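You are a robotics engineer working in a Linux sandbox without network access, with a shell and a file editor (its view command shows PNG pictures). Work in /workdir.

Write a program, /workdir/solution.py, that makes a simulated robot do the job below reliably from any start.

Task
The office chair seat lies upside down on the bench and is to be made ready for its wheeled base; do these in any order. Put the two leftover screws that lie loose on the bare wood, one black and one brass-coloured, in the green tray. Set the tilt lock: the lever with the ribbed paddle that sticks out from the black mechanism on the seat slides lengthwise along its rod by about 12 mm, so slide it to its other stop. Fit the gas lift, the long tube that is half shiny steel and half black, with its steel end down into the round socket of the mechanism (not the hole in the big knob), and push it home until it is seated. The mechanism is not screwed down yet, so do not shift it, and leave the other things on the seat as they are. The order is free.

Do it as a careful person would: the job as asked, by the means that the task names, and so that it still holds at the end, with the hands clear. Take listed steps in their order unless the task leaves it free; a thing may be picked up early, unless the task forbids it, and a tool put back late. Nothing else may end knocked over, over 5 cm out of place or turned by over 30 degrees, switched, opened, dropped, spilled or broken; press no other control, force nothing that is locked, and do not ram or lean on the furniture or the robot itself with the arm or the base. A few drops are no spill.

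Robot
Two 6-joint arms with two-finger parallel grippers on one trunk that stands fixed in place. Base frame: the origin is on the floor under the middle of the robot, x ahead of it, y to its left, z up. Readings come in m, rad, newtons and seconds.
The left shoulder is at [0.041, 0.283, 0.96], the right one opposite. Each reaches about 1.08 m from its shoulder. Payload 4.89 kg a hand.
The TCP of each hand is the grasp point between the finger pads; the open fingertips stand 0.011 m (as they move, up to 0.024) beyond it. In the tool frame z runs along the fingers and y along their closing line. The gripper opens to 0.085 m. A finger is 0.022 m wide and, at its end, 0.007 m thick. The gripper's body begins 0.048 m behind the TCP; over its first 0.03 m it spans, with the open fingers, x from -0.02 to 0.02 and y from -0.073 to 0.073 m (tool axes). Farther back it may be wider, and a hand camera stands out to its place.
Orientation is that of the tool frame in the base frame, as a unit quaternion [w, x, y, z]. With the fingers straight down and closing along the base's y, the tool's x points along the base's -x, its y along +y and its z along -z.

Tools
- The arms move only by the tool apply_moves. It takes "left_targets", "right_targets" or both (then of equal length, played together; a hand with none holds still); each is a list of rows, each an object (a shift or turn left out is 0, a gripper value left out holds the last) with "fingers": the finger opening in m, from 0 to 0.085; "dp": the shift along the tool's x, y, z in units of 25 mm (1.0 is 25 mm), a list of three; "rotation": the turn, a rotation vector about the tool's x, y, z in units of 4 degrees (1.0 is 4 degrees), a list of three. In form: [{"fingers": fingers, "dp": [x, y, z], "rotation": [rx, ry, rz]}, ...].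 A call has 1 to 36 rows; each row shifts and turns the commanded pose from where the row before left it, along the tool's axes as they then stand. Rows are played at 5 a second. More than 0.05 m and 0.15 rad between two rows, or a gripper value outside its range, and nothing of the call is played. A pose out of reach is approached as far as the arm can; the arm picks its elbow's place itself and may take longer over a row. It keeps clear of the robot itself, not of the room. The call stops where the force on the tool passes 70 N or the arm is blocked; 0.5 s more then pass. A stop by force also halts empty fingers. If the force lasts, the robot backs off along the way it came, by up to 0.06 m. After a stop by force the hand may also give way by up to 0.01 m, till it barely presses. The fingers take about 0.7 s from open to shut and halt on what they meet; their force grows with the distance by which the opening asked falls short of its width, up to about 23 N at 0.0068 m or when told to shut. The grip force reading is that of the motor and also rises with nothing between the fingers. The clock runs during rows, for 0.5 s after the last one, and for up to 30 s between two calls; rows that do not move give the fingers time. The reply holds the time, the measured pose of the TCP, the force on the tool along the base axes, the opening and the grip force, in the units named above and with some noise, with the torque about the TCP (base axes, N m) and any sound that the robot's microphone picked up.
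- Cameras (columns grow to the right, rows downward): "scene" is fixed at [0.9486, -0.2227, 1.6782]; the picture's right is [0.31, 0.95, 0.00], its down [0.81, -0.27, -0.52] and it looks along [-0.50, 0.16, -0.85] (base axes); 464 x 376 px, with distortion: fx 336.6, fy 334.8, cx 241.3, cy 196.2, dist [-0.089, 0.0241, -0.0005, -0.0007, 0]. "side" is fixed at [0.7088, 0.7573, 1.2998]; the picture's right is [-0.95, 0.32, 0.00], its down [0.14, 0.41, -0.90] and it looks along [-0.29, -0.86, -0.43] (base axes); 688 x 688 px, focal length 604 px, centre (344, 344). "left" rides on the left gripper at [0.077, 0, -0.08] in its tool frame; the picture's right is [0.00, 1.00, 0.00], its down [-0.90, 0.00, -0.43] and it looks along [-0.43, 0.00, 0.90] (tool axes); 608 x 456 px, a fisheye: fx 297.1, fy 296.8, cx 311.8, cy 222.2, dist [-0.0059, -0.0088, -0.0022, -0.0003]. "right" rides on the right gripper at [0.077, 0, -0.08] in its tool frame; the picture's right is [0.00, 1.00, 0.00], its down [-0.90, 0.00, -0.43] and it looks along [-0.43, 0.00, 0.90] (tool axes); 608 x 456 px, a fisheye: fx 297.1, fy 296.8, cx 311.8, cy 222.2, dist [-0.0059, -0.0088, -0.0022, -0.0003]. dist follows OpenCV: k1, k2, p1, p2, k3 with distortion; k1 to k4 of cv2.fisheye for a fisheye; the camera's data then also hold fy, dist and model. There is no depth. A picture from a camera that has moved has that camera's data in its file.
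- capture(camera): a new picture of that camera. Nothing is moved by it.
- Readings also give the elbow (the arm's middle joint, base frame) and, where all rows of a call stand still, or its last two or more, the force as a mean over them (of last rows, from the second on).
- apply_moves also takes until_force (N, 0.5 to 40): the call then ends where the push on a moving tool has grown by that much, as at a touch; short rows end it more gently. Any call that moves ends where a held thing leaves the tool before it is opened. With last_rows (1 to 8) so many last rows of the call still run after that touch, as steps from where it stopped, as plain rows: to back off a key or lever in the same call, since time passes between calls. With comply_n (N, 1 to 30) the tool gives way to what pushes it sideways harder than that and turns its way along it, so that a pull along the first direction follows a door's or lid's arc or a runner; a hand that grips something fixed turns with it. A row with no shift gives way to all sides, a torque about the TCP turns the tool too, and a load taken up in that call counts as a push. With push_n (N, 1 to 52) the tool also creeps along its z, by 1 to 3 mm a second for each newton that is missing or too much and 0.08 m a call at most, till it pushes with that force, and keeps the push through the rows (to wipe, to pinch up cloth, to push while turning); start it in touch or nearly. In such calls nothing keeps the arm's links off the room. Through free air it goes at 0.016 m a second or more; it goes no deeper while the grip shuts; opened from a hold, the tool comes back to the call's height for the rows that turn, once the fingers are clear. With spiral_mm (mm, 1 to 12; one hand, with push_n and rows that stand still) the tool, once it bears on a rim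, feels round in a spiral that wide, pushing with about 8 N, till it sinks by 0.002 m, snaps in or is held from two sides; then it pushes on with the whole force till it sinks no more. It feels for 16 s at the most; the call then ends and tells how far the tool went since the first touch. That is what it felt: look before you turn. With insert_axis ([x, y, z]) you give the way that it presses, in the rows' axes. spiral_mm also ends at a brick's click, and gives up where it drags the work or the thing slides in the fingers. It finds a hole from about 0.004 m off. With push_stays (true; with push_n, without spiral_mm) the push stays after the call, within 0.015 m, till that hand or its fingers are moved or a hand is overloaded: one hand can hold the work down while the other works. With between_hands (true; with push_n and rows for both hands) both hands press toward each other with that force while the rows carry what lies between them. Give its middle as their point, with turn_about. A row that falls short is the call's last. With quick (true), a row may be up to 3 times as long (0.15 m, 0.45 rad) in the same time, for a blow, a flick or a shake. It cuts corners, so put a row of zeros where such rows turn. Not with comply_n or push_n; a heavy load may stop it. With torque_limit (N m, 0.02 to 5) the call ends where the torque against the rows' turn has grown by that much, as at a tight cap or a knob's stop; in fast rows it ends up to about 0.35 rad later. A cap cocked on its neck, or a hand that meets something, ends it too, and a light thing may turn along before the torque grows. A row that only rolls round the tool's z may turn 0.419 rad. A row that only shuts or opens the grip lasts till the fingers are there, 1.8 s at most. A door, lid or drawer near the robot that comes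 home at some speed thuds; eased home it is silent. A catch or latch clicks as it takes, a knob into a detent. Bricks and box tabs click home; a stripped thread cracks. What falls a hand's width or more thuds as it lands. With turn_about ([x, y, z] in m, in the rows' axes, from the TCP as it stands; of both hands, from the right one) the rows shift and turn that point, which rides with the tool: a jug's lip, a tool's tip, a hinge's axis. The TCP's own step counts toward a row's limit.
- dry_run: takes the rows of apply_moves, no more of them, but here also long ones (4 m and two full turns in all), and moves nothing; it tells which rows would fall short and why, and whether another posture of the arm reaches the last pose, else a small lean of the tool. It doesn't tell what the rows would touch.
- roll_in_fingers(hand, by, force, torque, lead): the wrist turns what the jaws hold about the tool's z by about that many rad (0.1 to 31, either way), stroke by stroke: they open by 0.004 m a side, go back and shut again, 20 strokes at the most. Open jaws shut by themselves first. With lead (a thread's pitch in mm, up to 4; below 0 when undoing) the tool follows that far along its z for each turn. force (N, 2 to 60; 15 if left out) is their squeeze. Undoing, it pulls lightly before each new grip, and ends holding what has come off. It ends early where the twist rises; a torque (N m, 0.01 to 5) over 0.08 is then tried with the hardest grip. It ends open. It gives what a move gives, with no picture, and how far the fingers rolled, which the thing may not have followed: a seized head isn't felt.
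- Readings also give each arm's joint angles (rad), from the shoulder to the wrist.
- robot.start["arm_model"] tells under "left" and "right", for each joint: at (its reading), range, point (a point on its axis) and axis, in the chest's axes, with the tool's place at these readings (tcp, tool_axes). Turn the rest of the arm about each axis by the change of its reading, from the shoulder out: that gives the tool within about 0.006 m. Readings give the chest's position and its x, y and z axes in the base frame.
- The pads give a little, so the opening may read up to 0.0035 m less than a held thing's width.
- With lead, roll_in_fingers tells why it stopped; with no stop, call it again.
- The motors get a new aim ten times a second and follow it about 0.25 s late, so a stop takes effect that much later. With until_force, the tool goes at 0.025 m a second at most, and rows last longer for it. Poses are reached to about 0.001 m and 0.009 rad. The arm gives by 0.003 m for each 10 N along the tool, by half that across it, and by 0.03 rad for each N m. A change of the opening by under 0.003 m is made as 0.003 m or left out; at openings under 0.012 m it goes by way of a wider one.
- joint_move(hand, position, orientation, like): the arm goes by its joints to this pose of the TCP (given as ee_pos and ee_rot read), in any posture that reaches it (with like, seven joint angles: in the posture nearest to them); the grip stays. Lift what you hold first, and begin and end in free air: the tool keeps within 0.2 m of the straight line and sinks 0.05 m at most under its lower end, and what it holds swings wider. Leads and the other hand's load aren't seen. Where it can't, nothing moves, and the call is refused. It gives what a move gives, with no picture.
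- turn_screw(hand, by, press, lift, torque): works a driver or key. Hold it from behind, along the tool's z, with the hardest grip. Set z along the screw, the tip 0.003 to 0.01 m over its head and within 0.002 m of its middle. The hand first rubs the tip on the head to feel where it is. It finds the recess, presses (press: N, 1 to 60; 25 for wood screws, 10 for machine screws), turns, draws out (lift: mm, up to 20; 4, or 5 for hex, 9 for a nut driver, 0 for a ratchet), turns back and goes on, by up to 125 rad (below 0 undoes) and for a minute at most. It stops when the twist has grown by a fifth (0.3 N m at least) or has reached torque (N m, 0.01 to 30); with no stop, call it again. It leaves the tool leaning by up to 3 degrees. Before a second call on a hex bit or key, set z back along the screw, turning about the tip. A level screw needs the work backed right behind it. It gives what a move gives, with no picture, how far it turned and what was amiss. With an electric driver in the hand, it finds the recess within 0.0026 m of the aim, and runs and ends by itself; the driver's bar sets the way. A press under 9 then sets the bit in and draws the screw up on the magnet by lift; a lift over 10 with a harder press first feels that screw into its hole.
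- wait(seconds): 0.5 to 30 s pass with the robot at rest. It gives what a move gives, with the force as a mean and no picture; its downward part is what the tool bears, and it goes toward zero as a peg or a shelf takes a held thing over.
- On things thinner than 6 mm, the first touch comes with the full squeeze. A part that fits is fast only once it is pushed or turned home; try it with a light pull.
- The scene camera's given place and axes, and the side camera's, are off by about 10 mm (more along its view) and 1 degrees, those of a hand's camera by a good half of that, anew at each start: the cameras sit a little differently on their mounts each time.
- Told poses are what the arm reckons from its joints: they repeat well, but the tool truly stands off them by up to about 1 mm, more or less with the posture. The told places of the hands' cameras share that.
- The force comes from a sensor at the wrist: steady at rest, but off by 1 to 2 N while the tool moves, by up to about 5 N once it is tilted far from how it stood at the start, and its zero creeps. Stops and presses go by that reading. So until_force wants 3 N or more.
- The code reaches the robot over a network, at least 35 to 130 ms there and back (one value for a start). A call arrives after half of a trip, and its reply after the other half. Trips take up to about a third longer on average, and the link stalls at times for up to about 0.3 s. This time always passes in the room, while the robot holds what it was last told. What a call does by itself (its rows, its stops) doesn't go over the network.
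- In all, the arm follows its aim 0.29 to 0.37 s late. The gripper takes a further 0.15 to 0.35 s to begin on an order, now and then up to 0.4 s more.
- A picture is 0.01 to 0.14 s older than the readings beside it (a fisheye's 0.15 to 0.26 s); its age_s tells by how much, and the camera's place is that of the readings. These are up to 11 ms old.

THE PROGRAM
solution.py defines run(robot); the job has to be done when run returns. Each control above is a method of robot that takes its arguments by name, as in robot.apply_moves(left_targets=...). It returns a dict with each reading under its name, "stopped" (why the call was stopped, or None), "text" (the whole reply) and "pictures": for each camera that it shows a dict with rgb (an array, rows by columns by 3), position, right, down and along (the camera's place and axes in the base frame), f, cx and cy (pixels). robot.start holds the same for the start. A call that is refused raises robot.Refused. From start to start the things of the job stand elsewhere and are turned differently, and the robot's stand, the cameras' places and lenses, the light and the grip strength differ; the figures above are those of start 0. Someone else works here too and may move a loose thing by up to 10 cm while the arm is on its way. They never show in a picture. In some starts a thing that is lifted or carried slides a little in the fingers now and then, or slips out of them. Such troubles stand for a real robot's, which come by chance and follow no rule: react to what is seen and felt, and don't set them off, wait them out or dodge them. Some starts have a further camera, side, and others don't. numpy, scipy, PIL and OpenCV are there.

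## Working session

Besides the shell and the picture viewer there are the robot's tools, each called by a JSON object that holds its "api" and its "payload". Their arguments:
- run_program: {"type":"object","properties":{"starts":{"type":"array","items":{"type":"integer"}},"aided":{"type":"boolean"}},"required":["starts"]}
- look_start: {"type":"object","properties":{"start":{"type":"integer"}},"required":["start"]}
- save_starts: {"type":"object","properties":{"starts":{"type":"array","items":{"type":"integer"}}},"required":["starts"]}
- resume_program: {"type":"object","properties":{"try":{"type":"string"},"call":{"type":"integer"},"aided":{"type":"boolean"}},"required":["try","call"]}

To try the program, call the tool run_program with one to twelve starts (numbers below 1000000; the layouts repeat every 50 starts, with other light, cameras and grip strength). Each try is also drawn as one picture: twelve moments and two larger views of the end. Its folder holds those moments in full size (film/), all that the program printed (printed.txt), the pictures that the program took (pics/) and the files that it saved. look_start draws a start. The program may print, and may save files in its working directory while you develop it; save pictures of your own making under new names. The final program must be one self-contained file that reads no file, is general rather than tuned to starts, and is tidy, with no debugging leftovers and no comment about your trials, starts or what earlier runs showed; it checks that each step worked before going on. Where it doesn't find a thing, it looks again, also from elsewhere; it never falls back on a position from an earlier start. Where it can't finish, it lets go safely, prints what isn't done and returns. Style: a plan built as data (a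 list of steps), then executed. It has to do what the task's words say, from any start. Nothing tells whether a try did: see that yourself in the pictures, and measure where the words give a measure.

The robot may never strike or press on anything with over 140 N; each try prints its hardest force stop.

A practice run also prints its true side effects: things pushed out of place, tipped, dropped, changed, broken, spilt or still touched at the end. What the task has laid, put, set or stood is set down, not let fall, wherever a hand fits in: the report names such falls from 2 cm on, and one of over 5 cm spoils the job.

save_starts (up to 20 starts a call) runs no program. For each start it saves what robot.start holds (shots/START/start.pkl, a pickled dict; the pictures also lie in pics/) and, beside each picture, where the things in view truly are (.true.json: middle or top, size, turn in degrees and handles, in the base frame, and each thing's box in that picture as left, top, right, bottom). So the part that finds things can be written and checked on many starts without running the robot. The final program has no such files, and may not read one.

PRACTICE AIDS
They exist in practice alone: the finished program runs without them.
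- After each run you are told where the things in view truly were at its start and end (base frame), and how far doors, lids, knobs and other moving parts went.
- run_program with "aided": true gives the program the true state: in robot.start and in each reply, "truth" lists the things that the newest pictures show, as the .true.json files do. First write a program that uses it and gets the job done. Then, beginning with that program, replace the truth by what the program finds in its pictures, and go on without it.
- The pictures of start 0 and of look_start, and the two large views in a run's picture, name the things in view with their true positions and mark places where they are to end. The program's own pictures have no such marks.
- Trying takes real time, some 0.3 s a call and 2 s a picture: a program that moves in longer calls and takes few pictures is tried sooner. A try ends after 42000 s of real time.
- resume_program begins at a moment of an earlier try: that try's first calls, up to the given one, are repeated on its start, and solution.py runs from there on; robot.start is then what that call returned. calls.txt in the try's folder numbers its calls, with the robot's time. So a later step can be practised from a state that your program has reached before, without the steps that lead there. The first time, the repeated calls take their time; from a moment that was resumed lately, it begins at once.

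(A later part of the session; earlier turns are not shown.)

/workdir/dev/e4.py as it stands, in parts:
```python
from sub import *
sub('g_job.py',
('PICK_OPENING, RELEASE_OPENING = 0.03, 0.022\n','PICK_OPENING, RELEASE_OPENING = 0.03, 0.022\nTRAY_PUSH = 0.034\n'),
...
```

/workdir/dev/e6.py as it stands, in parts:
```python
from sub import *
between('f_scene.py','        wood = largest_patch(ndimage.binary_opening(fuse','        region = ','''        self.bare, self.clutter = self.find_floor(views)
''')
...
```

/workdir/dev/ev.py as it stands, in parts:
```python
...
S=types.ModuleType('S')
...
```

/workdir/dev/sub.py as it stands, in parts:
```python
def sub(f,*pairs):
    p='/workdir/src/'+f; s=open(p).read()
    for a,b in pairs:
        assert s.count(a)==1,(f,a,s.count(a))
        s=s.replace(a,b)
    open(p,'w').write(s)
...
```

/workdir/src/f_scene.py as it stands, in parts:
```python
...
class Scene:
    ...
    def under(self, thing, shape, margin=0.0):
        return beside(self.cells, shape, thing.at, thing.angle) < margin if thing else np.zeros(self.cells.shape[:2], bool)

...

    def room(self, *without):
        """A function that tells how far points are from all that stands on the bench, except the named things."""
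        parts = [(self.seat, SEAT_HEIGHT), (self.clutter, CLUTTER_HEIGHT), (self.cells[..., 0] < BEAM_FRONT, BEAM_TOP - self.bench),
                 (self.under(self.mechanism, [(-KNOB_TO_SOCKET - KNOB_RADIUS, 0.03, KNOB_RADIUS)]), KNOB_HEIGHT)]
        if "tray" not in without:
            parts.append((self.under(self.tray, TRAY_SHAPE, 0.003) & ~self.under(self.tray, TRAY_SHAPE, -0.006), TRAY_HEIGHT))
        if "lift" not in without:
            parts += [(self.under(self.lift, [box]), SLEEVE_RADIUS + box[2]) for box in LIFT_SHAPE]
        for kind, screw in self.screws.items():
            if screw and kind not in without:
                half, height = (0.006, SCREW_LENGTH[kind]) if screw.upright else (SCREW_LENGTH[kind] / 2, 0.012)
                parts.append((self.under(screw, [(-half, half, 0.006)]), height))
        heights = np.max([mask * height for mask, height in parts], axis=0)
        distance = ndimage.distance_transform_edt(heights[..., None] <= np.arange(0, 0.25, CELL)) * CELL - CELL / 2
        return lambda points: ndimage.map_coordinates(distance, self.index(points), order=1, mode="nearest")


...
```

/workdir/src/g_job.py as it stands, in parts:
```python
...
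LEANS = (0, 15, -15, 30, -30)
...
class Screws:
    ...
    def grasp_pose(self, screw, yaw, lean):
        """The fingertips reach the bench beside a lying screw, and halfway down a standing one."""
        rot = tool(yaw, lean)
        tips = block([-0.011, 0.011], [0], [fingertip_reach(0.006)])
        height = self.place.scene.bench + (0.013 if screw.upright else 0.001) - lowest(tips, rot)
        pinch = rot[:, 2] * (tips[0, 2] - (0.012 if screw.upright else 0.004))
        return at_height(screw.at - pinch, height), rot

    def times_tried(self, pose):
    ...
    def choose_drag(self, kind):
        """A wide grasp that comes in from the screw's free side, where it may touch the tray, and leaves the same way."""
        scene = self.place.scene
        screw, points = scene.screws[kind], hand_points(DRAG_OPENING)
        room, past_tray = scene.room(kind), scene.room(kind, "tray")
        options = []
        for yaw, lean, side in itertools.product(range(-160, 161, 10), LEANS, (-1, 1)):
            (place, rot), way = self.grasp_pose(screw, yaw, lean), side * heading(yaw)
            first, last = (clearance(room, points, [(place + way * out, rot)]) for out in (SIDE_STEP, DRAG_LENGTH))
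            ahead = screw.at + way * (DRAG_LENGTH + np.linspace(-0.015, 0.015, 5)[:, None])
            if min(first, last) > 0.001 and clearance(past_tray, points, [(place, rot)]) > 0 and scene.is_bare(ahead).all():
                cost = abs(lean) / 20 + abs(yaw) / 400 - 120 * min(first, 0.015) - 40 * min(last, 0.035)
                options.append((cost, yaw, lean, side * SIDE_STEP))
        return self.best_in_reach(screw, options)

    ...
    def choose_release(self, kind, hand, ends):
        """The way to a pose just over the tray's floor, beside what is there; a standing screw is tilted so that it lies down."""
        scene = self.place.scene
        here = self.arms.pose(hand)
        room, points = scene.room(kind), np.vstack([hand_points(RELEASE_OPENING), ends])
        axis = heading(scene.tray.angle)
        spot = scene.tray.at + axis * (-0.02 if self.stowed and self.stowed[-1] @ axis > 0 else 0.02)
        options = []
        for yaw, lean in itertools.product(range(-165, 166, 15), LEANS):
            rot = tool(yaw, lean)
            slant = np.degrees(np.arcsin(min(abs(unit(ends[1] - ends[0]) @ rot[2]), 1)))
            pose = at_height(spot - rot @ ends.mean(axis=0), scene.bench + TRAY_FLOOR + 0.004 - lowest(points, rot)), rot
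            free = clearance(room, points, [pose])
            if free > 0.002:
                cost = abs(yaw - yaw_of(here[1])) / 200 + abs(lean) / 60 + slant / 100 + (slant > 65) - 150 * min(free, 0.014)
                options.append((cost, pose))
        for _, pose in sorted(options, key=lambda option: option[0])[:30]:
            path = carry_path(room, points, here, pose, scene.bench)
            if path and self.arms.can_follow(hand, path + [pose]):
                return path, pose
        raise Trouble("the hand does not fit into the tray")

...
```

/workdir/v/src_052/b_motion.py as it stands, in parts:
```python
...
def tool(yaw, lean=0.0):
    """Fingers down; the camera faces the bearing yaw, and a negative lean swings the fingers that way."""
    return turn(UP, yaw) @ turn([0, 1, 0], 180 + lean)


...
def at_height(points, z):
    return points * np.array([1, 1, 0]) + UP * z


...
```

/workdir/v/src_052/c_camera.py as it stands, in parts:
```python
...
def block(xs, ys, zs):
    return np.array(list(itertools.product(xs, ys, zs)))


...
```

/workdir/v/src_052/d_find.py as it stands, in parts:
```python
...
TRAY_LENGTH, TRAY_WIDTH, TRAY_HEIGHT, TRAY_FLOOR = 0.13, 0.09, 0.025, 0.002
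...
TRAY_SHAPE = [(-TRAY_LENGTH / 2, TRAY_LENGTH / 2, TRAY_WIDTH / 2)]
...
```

```bash
cd /workdir && for s in 3 22 10 6 8; do echo "#### $s"; grep -vE "^(stopped|==)" runs/055_start$s/log.txt | sed -E 's/^(scene [^)]*\))[^{]*/\1 /; s/brass:\(.*//' | cut -c1-190; done
```

```text
#### 3
scene 0.7504 ([0.3965 -0.142 0.7754] 91.6 0.907) {black:([0.515 -0.0845 0.7554] 18 False 0.789) 
close black (right 18 0 0) ([0.5149 -0.0846 0.7554] 18 False 0.892) [-0.1 -0.1 0]
touch [0.05 0.95 -1.843] [-0.05 -0.41 0.36]
gripped 0.0058 [-0.05 0.55 -0.9428] [-0.1 -0.46 0.03]
scene 0.7504 ([0.3965 -0.142 0.7754] 91.6 0.9018) {black:None 
in tray black ([0.3955 -0.1445 0.7754] 91.6 0.946) ([0.4259 -0.0973 0.7884] 0 True 0.1579)
TROUBLE Trouble the black screw is not to be seen in the tray
scene 0.7502 ([0.3965 -0.142 0.7752] 91.6 0.912) {black:([0.4475 -0.137 0.7552] 96 False 0.613) 
close black (right -84 0 0) ([0.4467 -0.1364 0.7552] 96 False 0.74) [-0.8 0.6 0]
touch [0.2 0 2.249] [0.24 -0.28 0.24]
gripped 0.0109 [0.1 0 3.549] [-0.2 -0.36 0.68]
release [0.3959 -0.1219 0.7851] -90 -1 4
tray ([0.3275 -0.111 0.7752] 179 0.4818) [-69 31 0]
release [0.3074 -0.1106 0.7851] -90 -1 4
tray ([0.2375 -0.1 0.7752] 178.2 0.3857) [-90 11 0]
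release [0.2313 -0.1031 0.7909] -15 -0.866 4
tray ([0.174 -0.154 0.7752] 92.4 0.3297) [-63.5 -54 0]
TROUBLE Trouble the hand does not fit into the tray
scene 0.7504 ([0.4045 -0.146 0.7754] 95.8 0.8834) {black:None 
in tray black ([0.405 -0.144 0.7754] 95.8 0.9247) ([0.364 -0.0961 0.7884] 0 True 0.1336)
TROUBLE Trouble the black screw is not to be seen in the tray
scene 0.7507 ([0.4045 -0.1465 0.7757] 95.8 0.884) {black:None 
in tray black ([0.4035 -0.1435 0.7757] 95.8 0.9196) ([0.3632 -0.0963 0.7887] 0 True 0.1885)
TROUBLE Trouble the black screw is not to be seen in the tray
scene 0.7503 ([0.4045 -0.146 0.7753] 95.8 0.8862) {black:None 
in tray black ([0.405 -0.1455 0.7753] 95.8 0.9211) ([0.3752 -0.204 0.7883] 0 True 0.2418)
TROUBLE Trouble the black screw is not to be seen in the tray
#### 22
scene 0.7499 ([0.327 -0.1745 0.7749] 74.2 0.9054) {black:([0.464 -0.036 0.7549] 18 False 0.7131) 
touch [0.5 -0.2 -6.337] [0.4 0.59 1.41]
gripped 0.0391 [0.5 0.1 -1.437] [0.23 0.37 0.59]
scene 0.7498 ([0.327 -0.1745 0.7748] 74.2 0.9005) {black:([0.5405 -0.0375 0.7548] 90 False 0.5966) 
drag (right 0 -15 -0.018)
touch [-19.56 0.1 -6.179] [-0.11 -0.18 1.92]
gripped 0 [-2.163 0.8 3.321] [-1.37 0.06 5.97]
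TROUBLE Trouble the fingers missed the black screw
scene 0.75 ([0.327 -0.1745 0.775] 74.2 0.9076) {black:([0.5435 -0.0605 0.755] 84 False 0.5886) 
drag (right 0 -15 -0.018)
push tray None
touch [-18.66 0.7 -6.331] [0.6 0 2.07]
gripped 0.0007 [0.5375 1.3 3.469] [-0.88 1.18 7.73]
TROUBLE Trouble the fingers missed the black screw
scene 0.7498 ([0.327 -0.1745 0.7748] 74.2 0.905) {black:None 
in tray black ([0.3245 -0.1755 0.7748] 73.4 0.9373) ([0.3038 -0.1213 0.7878] 0 True 0.1212)
TROUBLE Trouble the black screw is not to be seen in the tray
scene 0.7503 ([0.327 -0.1745 0.7753] 74.2 0.9019) {black:None 
in tray black ([0.3245 -0.1755 0.7753] 73.4 0.9484) ([0.3038 -0.1234 0.7883] 0 True 0.212)
TROUBLE Trouble the black screw is not to be seen in the tray
scene 0.75 ([0.327 -0.173 0.775] 73.4 0.903) {black:([0.9695 0.3595 0.755] 90 False 0.4365) 
drag None
push tray None
TROUBLE Trouble no hand fitted around the black screw
#### 10
scene 0.7495 ([0.302 -0.258 0.7745] 123.4 0.7778) {black:([0.463 -0.0855 0.7545] 18 False 0.7824) 
close black (right 18 0 0) ([0.465 -0.0849 0.7545] 18 False 0.8853) [2 0.6 0]
touch [-0.6 -0.1 -1.2] [-0.16 0.09 0.29]
gripped 0.0056 [-0.4 0.1 -0.2003] [-0.18 0.26 -0.08]
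scene 0.7497 ([0.3015 -0.2595 0.7747] 124.2 0.7662) {black:([0.346 -0.2265 0.7547] 138 False 0.7433) 
drag (right 30 0 0.018)
touch [15.6 8.7 -6.44] [-0.05 0.35 0.23]
gripped 0.0384 [0.1 0 -0.5404] [0.19 0.48 -0.4]
dragged 0.0384 [0.11 0.61 -0.15]
TROUBLE Trouble no hand fitted around the black screw
scene 0.7503 ([0.299 -0.261 0.7753] 122.4 0.7499) {black:([0.354 -0.222 0.7553] 138 False 0.6981) 
drag (right -140 0 -0.018)
push tray None
touch [13.3 11.4 -6.793] [0.37 0.51 0.82]
gripped 0.0392 [-0.9 0 -0.6932] [0.74 0.77 0.46]
dragged 0.0392 [-0.39 0.15 -0.45]
TROUBLE Trouble no hand fitted around the black screw
scene 0.7496 ([0.2975 -0.261 0.7746] 123.2 0.759) {black:([0.389 -0.194 0.7546] 138 False 0.7332) 
close black (right -42 0 0) ([0.3889 -0.1934 0.7546] 138 False 0.8367) [-0.1 0.6 0]
touch [0.55 0.3 -1.458] [0.22 0.81 0.38]
gripped 0.0056 [0.55 0.3 -0.4578] [0.31 0.64 -0.09]
release [0.287 -0.2438 0.7805] -45 -1 4
tray ([0.2995 -0.262 0.7746] 120 0.4305) [2 -1 0]
lowered [-0.0192 -0.7556 0.2629] 0.0056
in tray black ([0.298 -0.259 0.7746] 121.6 0.7478) ([0.2864 -0.244 0.7566] 138 False 0.8813)
#### 6
scene 0.7489 ([0.419 -0.0715 0.7739] 3.4 0.8825) {black:([0.4645 0.0155 0.7539] 18 False 0.6971) 
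touch [0.3 0.1 -5.37] [-0.44 -0.14 1.11]
gripped 0.039 [0.3 -0.2 -0.3697] [-0.13 0.25 0.01]
scene 0.7497 ([0.419 -0.0715 0.7747] 4.2 0.8781) {black:([0.526 0.017 0.7547] 72 False 0.7106) 
drag (right -10 0 -0.018)
touch [-17.7 3.2 -6.343] [0.54 0.05 0.45]
gripped 0.039 [0.5 0 -0.5428] [-0.25 0.6 0.29]
dragged 0.039 [0.57 0.03 0.24]
TROUBLE Trouble no hand fitted around the black screw
scene 0.7493 ([0.419 -0.0715 0.7743] 3.4 0.8859) {black:([0.483 0.026 0.7543] 72 False 0.7301) 
close black (right 72 -15 0) ([0.4836 0.0252 0.7543] 72 False 0.8661) [0.6 -0.8 0]
touch [0.3185 0.4811 -1.145] [0.08 0.46 1.31]
gripped 0.0038 [0.7185 0.5811 3.355] [-0.06 -0.24 5.61]
TROUBLE Trouble the black screw slipped out of the fingers
scene 0.7488 ([0.419 -0.0715 0.7738] 3.4 0.8834) {black:([0.4945 0.0215 0.7538] 60 False 0.6896) 
close black (right -120 15 0) ([0.4951 0.0221 0.7538] 60 False 0.7694) [0.6 0.6 0]
touch [0.2187 -0.5642 -0.6458] [0.08 0.67 0.62]
gripped 0.0058 [-0.2813 -0.4642 0.3542] [0.19 0.53 0.28]
release [0.4398 -0.069 0.788] -120 -1 4
tray ([0.4195 -0.071 0.7738] 5 0.4917) [0.5 0.5 0]
lowered [0.0229 -0.2765 0.3224] 0.0058
in tray black ([0.418 -0.071 0.7738] 4.2 0.8822) ([0.4337 -0.0693 0.7558] 60 False 0.8574)
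#### 8
scene 0.7501 ([0.3005 -0.273 0.7751] 115.8 0.7939) {black:([0.4155 -0.0845 0.7551] 18 False 0.7837) 
close brass (right 0 0 0) ([0.3382 0.1441 0.7761] 0 True 0.7555) [-0.8 0.6 0]
gripped 0.0115 [0 0.4 -0.0545] [0.74 -0.13 -0.14]
scene 0.7502 ([0.3005 -0.2715 0.7752] 115 0.7835) {black:([0.415 -0.0845 0.7552] 18 False 0.7822) 
drag (right -70 0 -0.018)
gripped 0.0115 [-0.2 0.5 0.2213] [0.78 0.34 0.15]
dragged 0.0115 [0.79 0.15 -0.09]
TROUBLE Trouble no hand fitted around the brass screw
scene 0.7499 ([0.302 -0.2755 0.7749] 114.2 0.7938) {black:([0.4155 -0.0845 0.7549] 18 False 0.7847) 
close brass (right 0 30 0) ([0.2512 -0.1633 0.7759] 0 True 0.7939) [-0.8 -0.8 0]
gripped 0.0115 [0.782 -0.3 0.5814] [2.15 1.84 1.65]
release [0.2882 -0.2611 0.7941] 30 -1 4
tray ([0.3025 -0.275 0.7749] 114.2 0.4928) [0.5 0.5 0]
lowered [0.0044 -0.6144 0.3997] 0.0115
in tray brass ([0.3025 -0.2765 0.7749] 114.2 0.8624) ([0.2874 -0.2615 0.7569] 30 False 0.8813)
```

View /workdir/runs/055_start3/film.png

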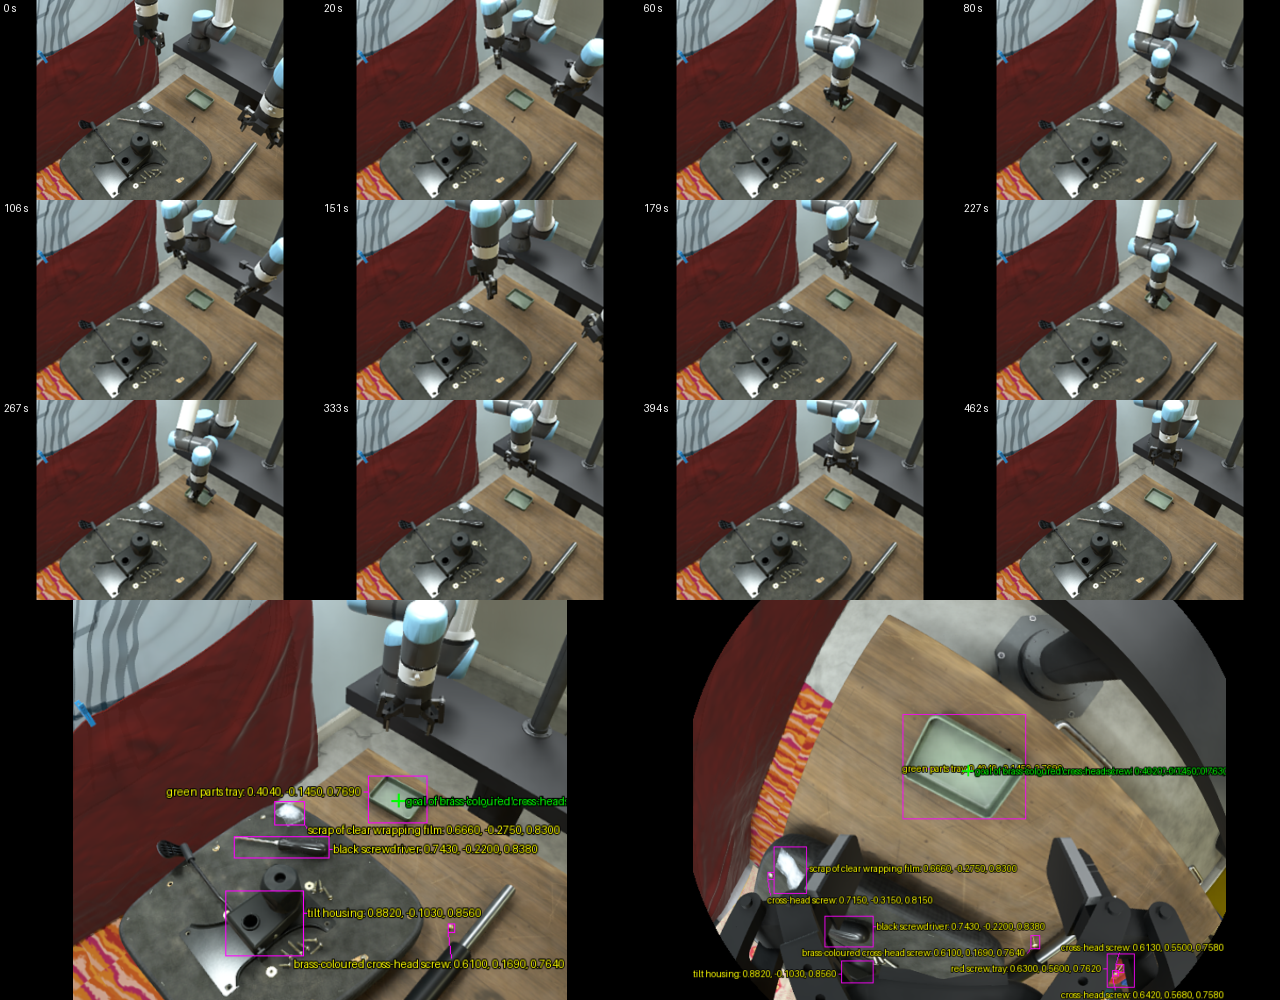

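```bash
cd /workdir && grep -n -B1 -A3 "^gripped 0.0384" runs/055_start10/log.txt | cut -c1-260; cat > dev/t1.py <<'E'
from sub import *
sub('f_scene.py',
('''    def room(self, *without):''','''    def room(self, *without, hollow_tray=False):'''),
('''            parts.append((self.under(self.tray, TRAY_SHAPE, 0.003) & ~self.under(self.tray, TRAY_SHAPE, -0.006), TRAY_HEIGHT))
''','''            inside = self.under(self.tray, TRAY_SHAPE, -0.006) & hollow_tray
            parts.append((self.under(self.tray, TRAY_SHAPE, 0.003) & ~inside, TRAY_HEIGHT))
'''))
sub('g_job.py',
('room, points = scene.room(kind), np.vstack(','room, points = scene.room(kind, hollow_tray=True), np.vstack('),
('''        """The fingertips reach the bench beside a lying screw, and halfway down a standing one."""''',
'''        """The fingertips reach halfway down a standing screw; a lying one is taken at the bench, by the pads' lower corner if they lean."""'''),
('''        pinch = rot[:, 2] * (tips[0, 2] - (0.012 if screw.upright else 0.004))
        return at_height(screw.at - pinch, height), rot
''','''        pinch = [0, 0, tips[0, 2] - 0.012] if screw.upright else [-0.006 * np.sign(lean), 0, tips[0, 2] - 0.004]
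        return at_height(screw.at - rot @ pinch, height), rot
'''),
('itertools.product(range(-160, 161, 10), LEANS, (-1, 1))','itertools.product(range(-160, 161, 10), (0, 15, -15), (-1, 1))'))
E
dev/py dev/t1.py; cat > dev/t1.py <<'E'
from ev import *
for lean in (15,-15,30):
    rot=S.tool(0,lean); tips=S.block([-0.011,0.011],[0],[0.024])
    print(lean,'low corner x',tips[np.argmin(tips@rot[2])][0],'pinch x',-0.006*np.sign(lean))
E
dev/py dev/t1.py
```

```text
10-touch [15.6 8.7 -6.44] [-0.05 0.35 0.23]
11:gripped 0.0384 [0.1 0 -0.5404] [0.19 0.48 -0.4]
12-stopped: stopped in row 5 (right hand): the force on the tool changed by as much as was asked; the commanded pose now lies on the row's line, as far along as the tool got 166.2 [0.4503 0.5205 1.08] [0.3541 -0.2222 0.7746] 0.0851 0.0384
13-dragged 0.0384 [0.11 0.61 -0.15]
14-TROUBLE Trouble no hand fitted around the black screw
15 low corner x -0.011 pinch x -0.006
-15 low corner x 0.011 pinch x 0.006
30 low corner x -0.011 pinch x -0.006
```

```bash
cd /workdir && ls && cat src/g_job.py
```

```text
dev
pics
runs
shots
solution.py
src
start0
v
# ---------------------------------------------------------------- the job: looking

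# Where both hands stop to take pictures of the whole bench: x, y, z, yaw, lean.
SURVEY = [
    {"left": (0.60, 0.28, 1.05, 0, 0), "right": (0.70, -0.10, 1.12, 0, 0)},
    {"left": (0.42, 0.28, 1.00, 0, 20), "right": (0.80, -0.20, 1.10, 80, -15)},
    {"left": (0.45, 0.28, 0.98, -70, -25), "right": (0.55, -0.25, 1.02, 60, -20)},
    {"left": (0.78, 0.12, 1.10, -70, -10), "right": (0.38, -0.18, 1.00, 0, 20)},
    {"left": (0.42, 0.08, 1.00, 50, 15), "right": (0.45, -0.25, 1.00, -50, 10)},
    {"left": (0.50, 0.30, 1.00, 130, 0), "right": (0.48, -0.04, 1.00, -130, 0)},
    {"left": (0.68, 0.48, 1.05, 100, 0), "right": (0.40, -0.10, 0.98, -90, 0)},
    {"left": (0.45, 0.55, 1.03, 10, 0), "right": (0.44, -0.14, 1.00, 10, 10)},
]
PARKED = {"left": (np.array([0.45, 0.52, 1.08]), tool(0)), "right": (np.array([0.45, -0.52, 1.08]), tool(0))}
CRUISE_HEIGHT, HOVER_HEIGHT = 0.25, 0.145
EMPTY = 0.0015

Load = namedtuple("Load", "hand way_back opening")


class Workplace:
    """The robot at the bench: what it knows of the scene, and how it looks and gets out of trouble."""

    def __init__(self, robot):
        self.robot = robot
        self.arms = Arms(robot)
        self.mounts = dict.fromkeys(HANDS, np.zeros(6))
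        self.wood = {}
        self.scene = None
        self.stale = True
        self.surveys = 0
        self.load = None

    def picture(self, hand):
        picture = self.robot.capture(camera=hand)["pictures"][hand]
        return View(picture, hand, self.arms.width(hand), self.mounts[hand])

    def look(self, hand, *path, **options):
        if path:
            self.arms.go(hand, *path, **options)
        view = self.picture(hand)
        classify(view, self.wood[hand])
        return view

    def survey(self):
        """Look over the whole bench, each time from other sides."""
        twist = (0, 25, -25)[self.surveys % 3]
        self.surveys += 1
        views = []
        for stop in SURVEY:
            self.arms.travel({hand: [(np.array([x, y, z]), tool(np.clip(yaw + twist, -130, 130), lean))]
                              for hand, (x, y, z, yaw, lean) in stop.items()}, opening=WIDE_OPEN)
            views += [self.picture(hand) for hand in HANDS]
        self.mounts, texture = calibrate(views)
        bench = bench_level(texture)
        for hand in HANDS:
            own = [view for view in views if view.hand == hand]
            self.wood[hand] = wood_colour(own, texture[abs(texture[:, 2] - bench) < 0.003])
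            for view in own:
                classify(view, self.wood[hand])
        self.scene, self.stale = Scene(views, bench), False
        log("scene", bench, self.scene.tray, self.scene.lift, self.scene.mechanism, self.scene.screws)

    def current_scene(self):
        if self.stale:
            self.survey()
        return self.scene

    def above(self, pose, height):
        return at_height(pose[0], self.scene.bench + height), pose[1]

    def way_up(self, hand):
        here = self.arms.pose(hand)
        return [self.above(here, CRUISE_HEIGHT)] if self.scene and here[0][2] < self.scene.bench + CRUISE_HEIGHT - 0.02 else []

    def way_to(self, hand, pose):
        """The path over everything on the bench to where the hand hovers above the pose."""
        return self.way_up(hand) + [self.above(pose, CRUISE_HEIGHT), self.above(pose, HOVER_HEIGHT)]

    def park(self, hand):
        if np.linalg.norm(self.arms.place(hand) - PARKED[hand][0]) > 0.02:
            self.arms.go(hand, *self.way_up(hand), PARKED[hand])

    def lower(self, hand, pose, last, stride=0.003):
        """Straight down to the pose, feeling for anything in the way over the last stretch; tells how far short it ended."""
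        self.arms.go(hand, (pose[0] + UP * last, pose[1]), stride=0.02)
        self.arms.feel(hand, pose[0] - self.arms.place(hand), 4, stride)
        return self.arms.place(hand)[2] - pose[0][2]

    def carry(self, path, **options):
        """Take the laden hand along the path, which then is part of its way back; tells what kept it from arriving."""
        self.load.way_back[:0] = path[::-1]
        return self.arms.travel({self.load.hand: path}, stride=0.025, **options)

    def way_back(self):
        """The poses from where the laden hand is to where it took its load."""
        hand, path, _ = self.load
        return path[np.argmin([np.linalg.norm(place - self.arms.place(hand)) for place, _ in path]):]

    def put_back(self):
        """Lay whatever a hand carries back where it was taken from, raise the hands, and trust the scene no longer."""
        self.stale = True
        if self.load:
            path, (hand, _, opening), self.load = self.way_back(), self.load, None
            for pose in path[:-1]:
                if self.arms.width(hand) > EMPTY:
                    self.arms.travel({hand: [pose]}, stride=0.025, swing=0.1, until_force=15)
            if self.arms.width(hand) > EMPTY:
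                self.arms.feel(hand, path[-1][0] - self.arms.place(hand), 12, 0.002)
            self.arms.grip([hand], opening)
        for hand in HANDS:
            if self.way_up(hand):
                self.arms.travel({hand: self.way_up(hand)})


# ---------------------------------------------------------------- the job: screws

PICK_OPENING, RELEASE_OPENING, DRAG_OPENING = 0.03, 0.022, 0.06
TRAY_PUSH, SIDE_STEP, DRAG_LENGTH = 0.034, 0.018, 0.045
LEANS = (0, 15, -15, 30, -30)

Grasp = namedtuple("Grasp", "hand yaw lean side_step")


class Screws:
    """Takes the loose screws to the tray."""

    def __init__(self, place):
        self.place = place
        self.arms = place.arms
        self.stowed = []
        self.tried = []
        self.dragged = self.tray_pushed = False

    def stow(self, kind):
        scene = self.place.current_scene()
        if not scene.tray:
            raise Trouble("the tray is not to be seen")
        hand = "right"
        if scene.screws[kind]:
            hand, ends = self.pick(kind)
            self.lay_down(kind, hand, ends)
        if not self.lies_in_tray(kind, hand):
            raise Trouble(f"the {kind} screw is not to be seen in the tray")

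    def grasp_pose(self, screw, yaw, lean):
        """The fingertips reach halfway down a standing screw; a lying one is taken at the bench, by the pads' lower corner if they lean."""
        rot = tool(yaw, lean)
        tips = block([-0.011, 0.011], [0], [fingertip_reach(0.006)])
        height = self.place.scene.bench + (0.013 if screw.upright else 0.001) - lowest(tips, rot)
        pinch = [0, 0, tips[0, 2] - 0.012] if screw.upright else [-0.006 * np.sign(lean), 0, tips[0, 2] - 0.004]
        return at_height(screw.at - rot @ pinch, height), rot

    def times_tried(self, pose):
        return sum(np.linalg.norm(pose[0] - place) < 0.012 and np.trace(rot.T @ pose[1]) > 2.85 for place, rot in self.tried)

    def best_in_reach(self, screw, options):
        """Of the options (cost, yaw, lean, side step) the best grasp that a hand can reach; one that was tried ranks low."""
        scene = self.place.scene
        nearer = "left" if screw.at[1] > 0.15 else "right"
        ranked = sorted((cost + (hand != nearer) + 2 * self.times_tried(self.grasp_pose(screw, yaw, lean)), Grasp(hand, yaw, lean, step))
                        for cost, yaw, lean, step in options for hand in HANDS)
        for _, grasp in ranked[:30]:
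            self.place.park(other(grasp.hand))
            pose = self.grasp_pose(screw, grasp.yaw, grasp.lean)
            over_tray = self.place.above((scene.tray.at, tool(0)), HOVER_HEIGHT)
            if self.arms.can_follow(grasp.hand, self.place.way_to(grasp.hand, pose) + [pose, over_tray]):
                return grasp
        return None

    def choose_grasp(self, kind):
        scene = self.place.scene
        screw, room, points = scene.screws[kind], scene.room(kind), hand_points(PICK_OPENING)
        yaws = ([(yaw, 0) for yaw in range(-150, 151, 15)] if screw.upright else
                [(wrap(screw.angle + flip + skew), skew) for flip in (0, 180) for skew in (0, 18, -18)])
        options = []
        for (yaw, skew), lean in itertools.product(yaws, LEANS):
            free = clearance(room, points, [self.grasp_pose(screw, yaw, lean)])
            if free > 0:
                options.append((abs(lean) / 60 + abs(skew) / 30 + abs(yaw) / 200 - 120 * min(free, 0.02), yaw, lean, 0.0))
        return self.best_in_reach(screw, options)

    def choose_drag(self, kind):
        """A wide grasp that comes in from the screw's free side, where it may touch the tray, and leaves the same way."""
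        scene = self.place.scene
        screw, points = scene.screws[kind], hand_points(DRAG_OPENING)
        room, past_tray = scene.room(kind), scene.room(kind, "tray")
        options = []
        for yaw, lean, side in itertools.product(range(-160, 161, 10), (0, 15, -15), (-1, 1)):
            (place, rot), way = self.grasp_pose(screw, yaw, lean), side * heading(yaw)
            first, last = (clearance(room, points, [(place + way * out, rot)]) for out in (SIDE_STEP, DRAG_LENGTH))
            ahead = screw.at + way * (DRAG_LENGTH + np.linspace(-0.015, 0.015, 5)[:, None])
            if min(first, last) > 0.001 and clearance(past_tray, points, [(place, rot)]) > 0 and scene.is_bare(ahead).all():
                cost = abs(lean) / 20 + abs(yaw) / 400 - 120 * min(first, 0.015) - 40 * min(last, 0.035)
                options.append((cost, yaw, lean, side * SIDE_STEP))
        return self.best_in_reach(screw, options)

    def choose_push(self, kind):
        """A pose with the fingers just inside one wall of the tray, and the way through that wall which best frees the screw."""
        scene = self.place.scene
        tray, room, points = scene.tray, scene.room("tray"), hand_points(PICK_OPENING)
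        gap = beside(scene.screws[kind].at, TRAY_SHAPE, tray.at, tray.angle)
        options = []
        for quarter, flip in itertools.product(range(4), (0, 180)):
            angle, (deep, wide) = tray.angle + 90 * quarter, np.roll([TRAY_LENGTH / 2, TRAY_WIDTH / 2], quarter)
            way = heading(angle)
            gained = beside(scene.screws[kind].at, TRAY_SHAPE, tray.at + way * TRAY_PUSH, tray.angle) - gap
            front = tray.at + way * (deep + TRAY_PUSH) + np.linspace(-wide, wide, 15)[:, None] * heading(angle + 90)
            pose = at_height(tray.at + way * (deep - 0.024), scene.bench + 0.014 + fingertip_reach(PICK_OPENING)), tool(wrap(angle + flip))
            if (gap < 0.04 and gained > 0.015 and scene.is_bare(front).all() and room(at_height(front, scene.bench + CELL)).min() > 0.004
                    and clearance(room, points, [pose, (pose[0] + way * (TRAY_PUSH + 0.011), pose[1])]) > 0.003):
                options.append((abs(wrap(angle + flip)) / 200 - 100 * gained, pose, way))
        for _, pose, way in sorted(options, key=lambda option: option[0]):
            if self.arms.can_follow("right", self.place.way_to("right", pose) + [pose, (pose[0] + way * TRAY_PUSH, pose[1])]):
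                return pose, way
        return None

    def push_tray_off(self, kind):
        """Slide the tray a little away from the screw, but only once, so that it stays about in its place; tells whether it set out to."""
        self.place.park("left")
        push = None if self.tray_pushed else self.choose_push(kind)
        log("push tray", push)
        if push:
            pose, way = push
            self.arms.go("right", *self.place.way_to("right", pose), opening=PICK_OPENING)
            if self.tray_is_below("right") and self.place.lower("right", pose, 0.04) < 0.004:
                self.tray_pushed = True
                self.arms.feel("right", way * (TRAY_PUSH + 0.011), 5)
                self.arms.shift(["right"], way * -0.008)
        return bool(push)

    def make_room(self, kind):
        """Draw the screw out from what it lies against; where that cannot be done or was of no use, move the tray off it."""
        drag = self.choose_drag(kind)
        log("drag", drag)
        if (self.dragged or not drag) and self.push_tray_off(kind):
            return
        if drag:
            screw = self.place.scene.screws[kind]
            self.dragged = True
            self.hover(screw, drag)
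            self.pinch(kind, screw, drag, DRAG_OPENING)
            self.arms.feel(drag.hand, unit(heading(drag.yaw) * drag.side_step) * DRAG_LENGTH + UP * 0.002, 8)
            log("dragged", self.arms.width(drag.hand), self.arms.force(drag.hand))
            self.place.load.way_back[:] = [self.arms.pose(drag.hand)]

    def tray_is_below(self, hand):
        """Look whether the tray stands where it was thought to; if not, note its new place."""
        scene = self.place.scene
        tray = find_tray([self.place.look(hand)], around(scene.tray.at, 0.22), scene.bench)
        log("tray", tray, (tray.at - scene.tray.at) * 1000)
        if np.linalg.norm(tray.at - scene.tray.at) < 0.008 and abs(wrap(tray.angle - scene.tray.angle, 180)) < 8:
            return True
        if tray.score < 0.3:
            raise Trouble("the tray is no longer where it was")
        scene.tray = tray
        return False

    def hover(self, screw, grasp):
        pose = self.grasp_pose(screw, grasp.yaw, grasp.lean)
        self.tried.append(pose)
        self.arms.go(grasp.hand, *self.place.way_to(grasp.hand, pose), opening=WIDE_OPEN)

    def pinch(self, kind, screw, grasp, opening):
        """Come down over the screw, or beside it and then step in, and shut the fingers on it."""
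        hand, yaw, lean, side_step = grasp
        place, rot = self.grasp_pose(screw, yaw, lean)
        entry = place + heading(yaw) * side_step + UP * (0 if screw.upright else 0.004), rot
        self.arms.go(hand, self.place.above(entry, HOVER_HEIGHT - 0.01), opening=opening)
        if self.place.lower(hand, entry, 0.1, 0.005) > 0.004:
            raise Trouble(f"something is in the way to the {kind} screw")
        if not screw.upright:
            swing = fingertip_reach(PICK_OPENING) - fingertip_reach(opening)
            self.arms.feel(hand, UP * -(0.009 + swing), 3, 0.001)
            log("touch", (self.arms.place(hand) - place) * 1000, self.arms.force(hand))
            self.arms.shift([hand], UP * (0.001 + swing))
        if side_step:
            self.arms.feel(hand, heading(yaw) * -side_step, 4)
        self.arms.grip([hand], 0.0)
        self.place.load = Load(hand, [self.arms.pose(hand)], opening)
        log("gripped", self.arms.width(hand), (self.arms.place(hand) - place) * 1000, self.arms.force(hand))
        if not EMPTY < self.arms.width(hand) < opening - 0.014:
            raise Trouble(f"the fingers missed the {kind} screw")

    def pick(self, kind):
        """Take the screw; gives the hand and the screw's ends in that hand's frame."""
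        scene = self.place.scene
        screw, grasp = scene.screws[kind], self.choose_grasp(kind)
        if not grasp:
            self.make_room(kind)
            raise Trouble(f"no hand fitted around the {kind} screw")
        self.hover(screw, grasp)
        view = self.place.look(grasp.hand)
        seen = find_screw([view], around(screw.at, 0.04), scene.bench, kind, 0.0007, scene.is_bare, scene.tray, stances=[screw.upright])
        log("close", kind, grasp, seen, (seen.at - screw.at) * 1000)
        if seen.score < 0.35 or np.linalg.norm(seen.at - screw.at) > 0.007:
            raise Trouble(f"the {kind} screw is no longer where it was")
        screw = screw._replace(at=(screw.at + seen.at) / 2)
        self.pinch(kind, screw, grasp, PICK_OPENING)
        foot, length = at_height(screw.at, scene.bench), SCREW_LENGTH[kind]
        ends = [foot, foot + UP * length] if screw.upright else [foot + side * heading(grasp.yaw) * length / 2 for side in (-1, 1)]
        place, rot = self.arms.pose(grasp.hand)
        return grasp.hand, (np.array(ends) - place) @ rot

    def choose_release(self, kind, hand, ends):
        """The way to a pose just over the tray's floor, beside what is there; a standing screw is tilted so that it lies down."""
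        scene = self.place.scene
        here = self.arms.pose(hand)
        room, points = scene.room(kind, hollow_tray=True), np.vstack([hand_points(RELEASE_OPENING), ends])
        axis = heading(scene.tray.angle)
        spot = scene.tray.at + axis * (-0.02 if self.stowed and self.stowed[-1] @ axis > 0 else 0.02)
        options = []
        for yaw, lean in itertools.product(range(-165, 166, 15), LEANS):
            rot = tool(yaw, lean)
            slant = np.degrees(np.arcsin(min(abs(unit(ends[1] - ends[0]) @ rot[2]), 1)))
            pose = at_height(spot - rot @ ends.mean(axis=0), scene.bench + TRAY_FLOOR + 0.004 - lowest(points, rot)), rot
            free = clearance(room, points, [pose])
            if free > 0.002:
                cost = abs(yaw - yaw_of(here[1])) / 200 + abs(lean) / 60 + slant / 100 + (slant > 65) - 150 * min(free, 0.014)
                options.append((cost, pose))
        for _, pose in sorted(options, key=lambda option: option[0])[:30]:
            path = carry_path(room, points, here, pose, scene.bench)
            if path and self.arms.can_follow(hand, path + [pose]):
                return path, pose
        raise Trouble("the hand does not fit into the tray")

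    def lay_down(self, kind, hand, ends):
        for _ in range(4):
            path, pose = self.choose_release(kind, hand, ends)
            hindrance = self.place.carry(path)
            if self.arms.width(hand) < EMPTY:
                raise Trouble(f"the {kind} screw slipped out of the fingers")
            if hindrance:
                raise Trouble(f"the {kind} screw did not get to the tray ({hindrance})")
            log("release", pose[0], yaw_of(pose[1]), pose[1][2, 2], len(path))
            if self.tray_is_below(hand):
                break
        else:
            raise Trouble("the tray was not found twice at the same place")
        self.arms.feel(hand, pose[0] - self.arms.place(hand), 4, 0.003)
        log("lowered", (self.arms.place(hand) - pose[0]) * 1000, self.arms.width(hand))
        if self.arms.place(hand)[2] - pose[0][2] > 0.016:
            raise Trouble("something is in the way to the tray's floor")
        self.arms.grip([hand], RELEASE_OPENING)
        self.place.load = None
        self.arms.go(hand, self.place.above(pose, HOVER_HEIGHT), stride=0.02)

    def lies_in_tray(self, kind, hand):
        """Look into the tray from two sides."""
        scene = self.place.scene
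        self.place.park(other(hand))
        views = []
        for yaw in np.clip(yaw_of(self.arms.pose(hand)[1]), -50, 50) + np.array([0, 50]):
            pose = facing(at_height(scene.tray.at, scene.bench), 0.25, yaw, 5)
            path = self.place.way_to(hand, pose)[:-1] if np.linalg.norm(self.arms.place(hand) - pose[0]) > 0.12 else []
            views.append(self.place.look(hand, *path, pose, opening=WIDE_OPEN))
        tray = find_tray(views, around(scene.tray.at, 0.2), scene.bench)
        screw = find_screw(views, around(tray.at, 0.09), scene.bench + TRAY_FLOOR, kind, 0.0007,
                           lambda points: beside(points, TRAY_SHAPE, tray.at, tray.angle) < -0.005, on_wood=False)
        log("in tray", kind, tray, screw)
        if tray.score < 0.35 or screw.score < 0.45:
            return False
        scene.tray, scene.screws[kind] = tray, None
        self.stowed.append(screw.at - tray.at)
        return True
```

```bash
cd /workdir && cat dev/st6.py && cat dev/stage.py && cat dev/build.py
```

```text
def run(robot):
    """Test only: leave a screw against the tray or by the seat, then stow it."""
    mode = int(abs(robot.start["left_ee_pos"][0]) * 1e4) % 6
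    kind = "brass" if mode == 3 else "black"
    place = Workplace(robot)
    arms, screws = place.arms, Screws(place)
    scene = place.current_scene()
    screw, tray = scene.screws[kind], scene.tray
    if mode < 4:
        hand, ends = screws.pick(kind)
        p, r = arms.pose(hand)
        quarter = max(range(4), key=lambda q: heading(tray.angle + 90 * q) @ unit(screw.at - tray.at + np.array([-0.03, 0.03, 0])))
        normal, deep = tray.angle + 90 * quarter, (0.065, 0.045)[quarter % 2]
        skew = (0, 15, 30, 0)[mode]
        gap = 0.005 + 0.0195 * np.sin(np.radians(skew)) + 0.006 * (mode == 3)
        yaw = wrap(normal + 90 + skew, 180)
        q = at_height(tray.at + heading(normal) * (deep + gap), p[2] + 0.028)
        print(arms.travel({hand: [(p + UP * 0.11, r), (q + UP * 0.08, tool(yaw)), (q, tool(yaw))]}, stride=0.02))
        arms.grip([hand], 0.025)
        print("staged at tray, skew", skew, kind)
    else:
        grasp = Grasp("right", screw.angle % 180 - 90, 0, 0.0)
        screws.hover(screw, grasp)
        screws.pinch("black", screw, grasp, 0.06)
        p, r = arms.pose("right")
        room = scene.room("black")
        yaw, lean = (0, -15) if mode == 4 else (-20, -15)
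        for dx in np.arange(0.14, 0, -0.002):
            q, rq = screws.grasp_pose(screw._replace(at=screw.at + np.array([dx, 0, 0])), yaw, lean)
            if scene.is_bare((screw.at + np.array([dx + 0.004, 0, 0]))[None]).all() and clearance(room, hand_points(0.06), [(q, rq)]) > 0.002:
                break
        print(arms.travel({"right": [(p + UP * 0.003, r), (p + UP * 0.003, tool(yaw)), (at_height(p, q[2] + 0.002), rq), (q + UP * 0.002, rq)]}, stride=0.015))
        arms.grip(["right"], 0.06)
        print("staged at seat", dx)
    place.load = None
    screws.tried.clear()
    place.put_back()
    mishaps = (Trouble, robot.Refused, ValueError, IndexError, cv2.error)
    print(carry_out(Step(kind, partial(screws.stow, kind), place.put_back, 5), mishaps))
"""dev/stage.py: solution.py = dev build + staged mishaps (throwaway), chosen by the tray-independent start pose"""
import subprocess,sys
subprocess.run(['python3','/workdir/dev/build.py'])
s=open('/workdir/solution.py').read()
s+=open(sys.argv[1]).read()
open('/workdir/solution.py','w').write(s)
"""dev/build.py [final]: src/*.py -> solution.py (dev version with log(), or the stripped final one)"""
import glob,re,sys,ast
s=''.join(open(f).read() for f in sorted(glob.glob('/workdir/src/*.py')))
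if 'final' in sys.argv:
    s=re.sub(r'^ *log\(.*\)\n','',s,flags=re.M)
    assert not re.search(r'(?<![.\w])log\(',s)
else:
    s+=open('/workdir/dev/logdefs.txt').read()
ast.parse(s)
open('/workdir/solution.py','w').write(s)
print(len(s.splitlines()),'lines')
```

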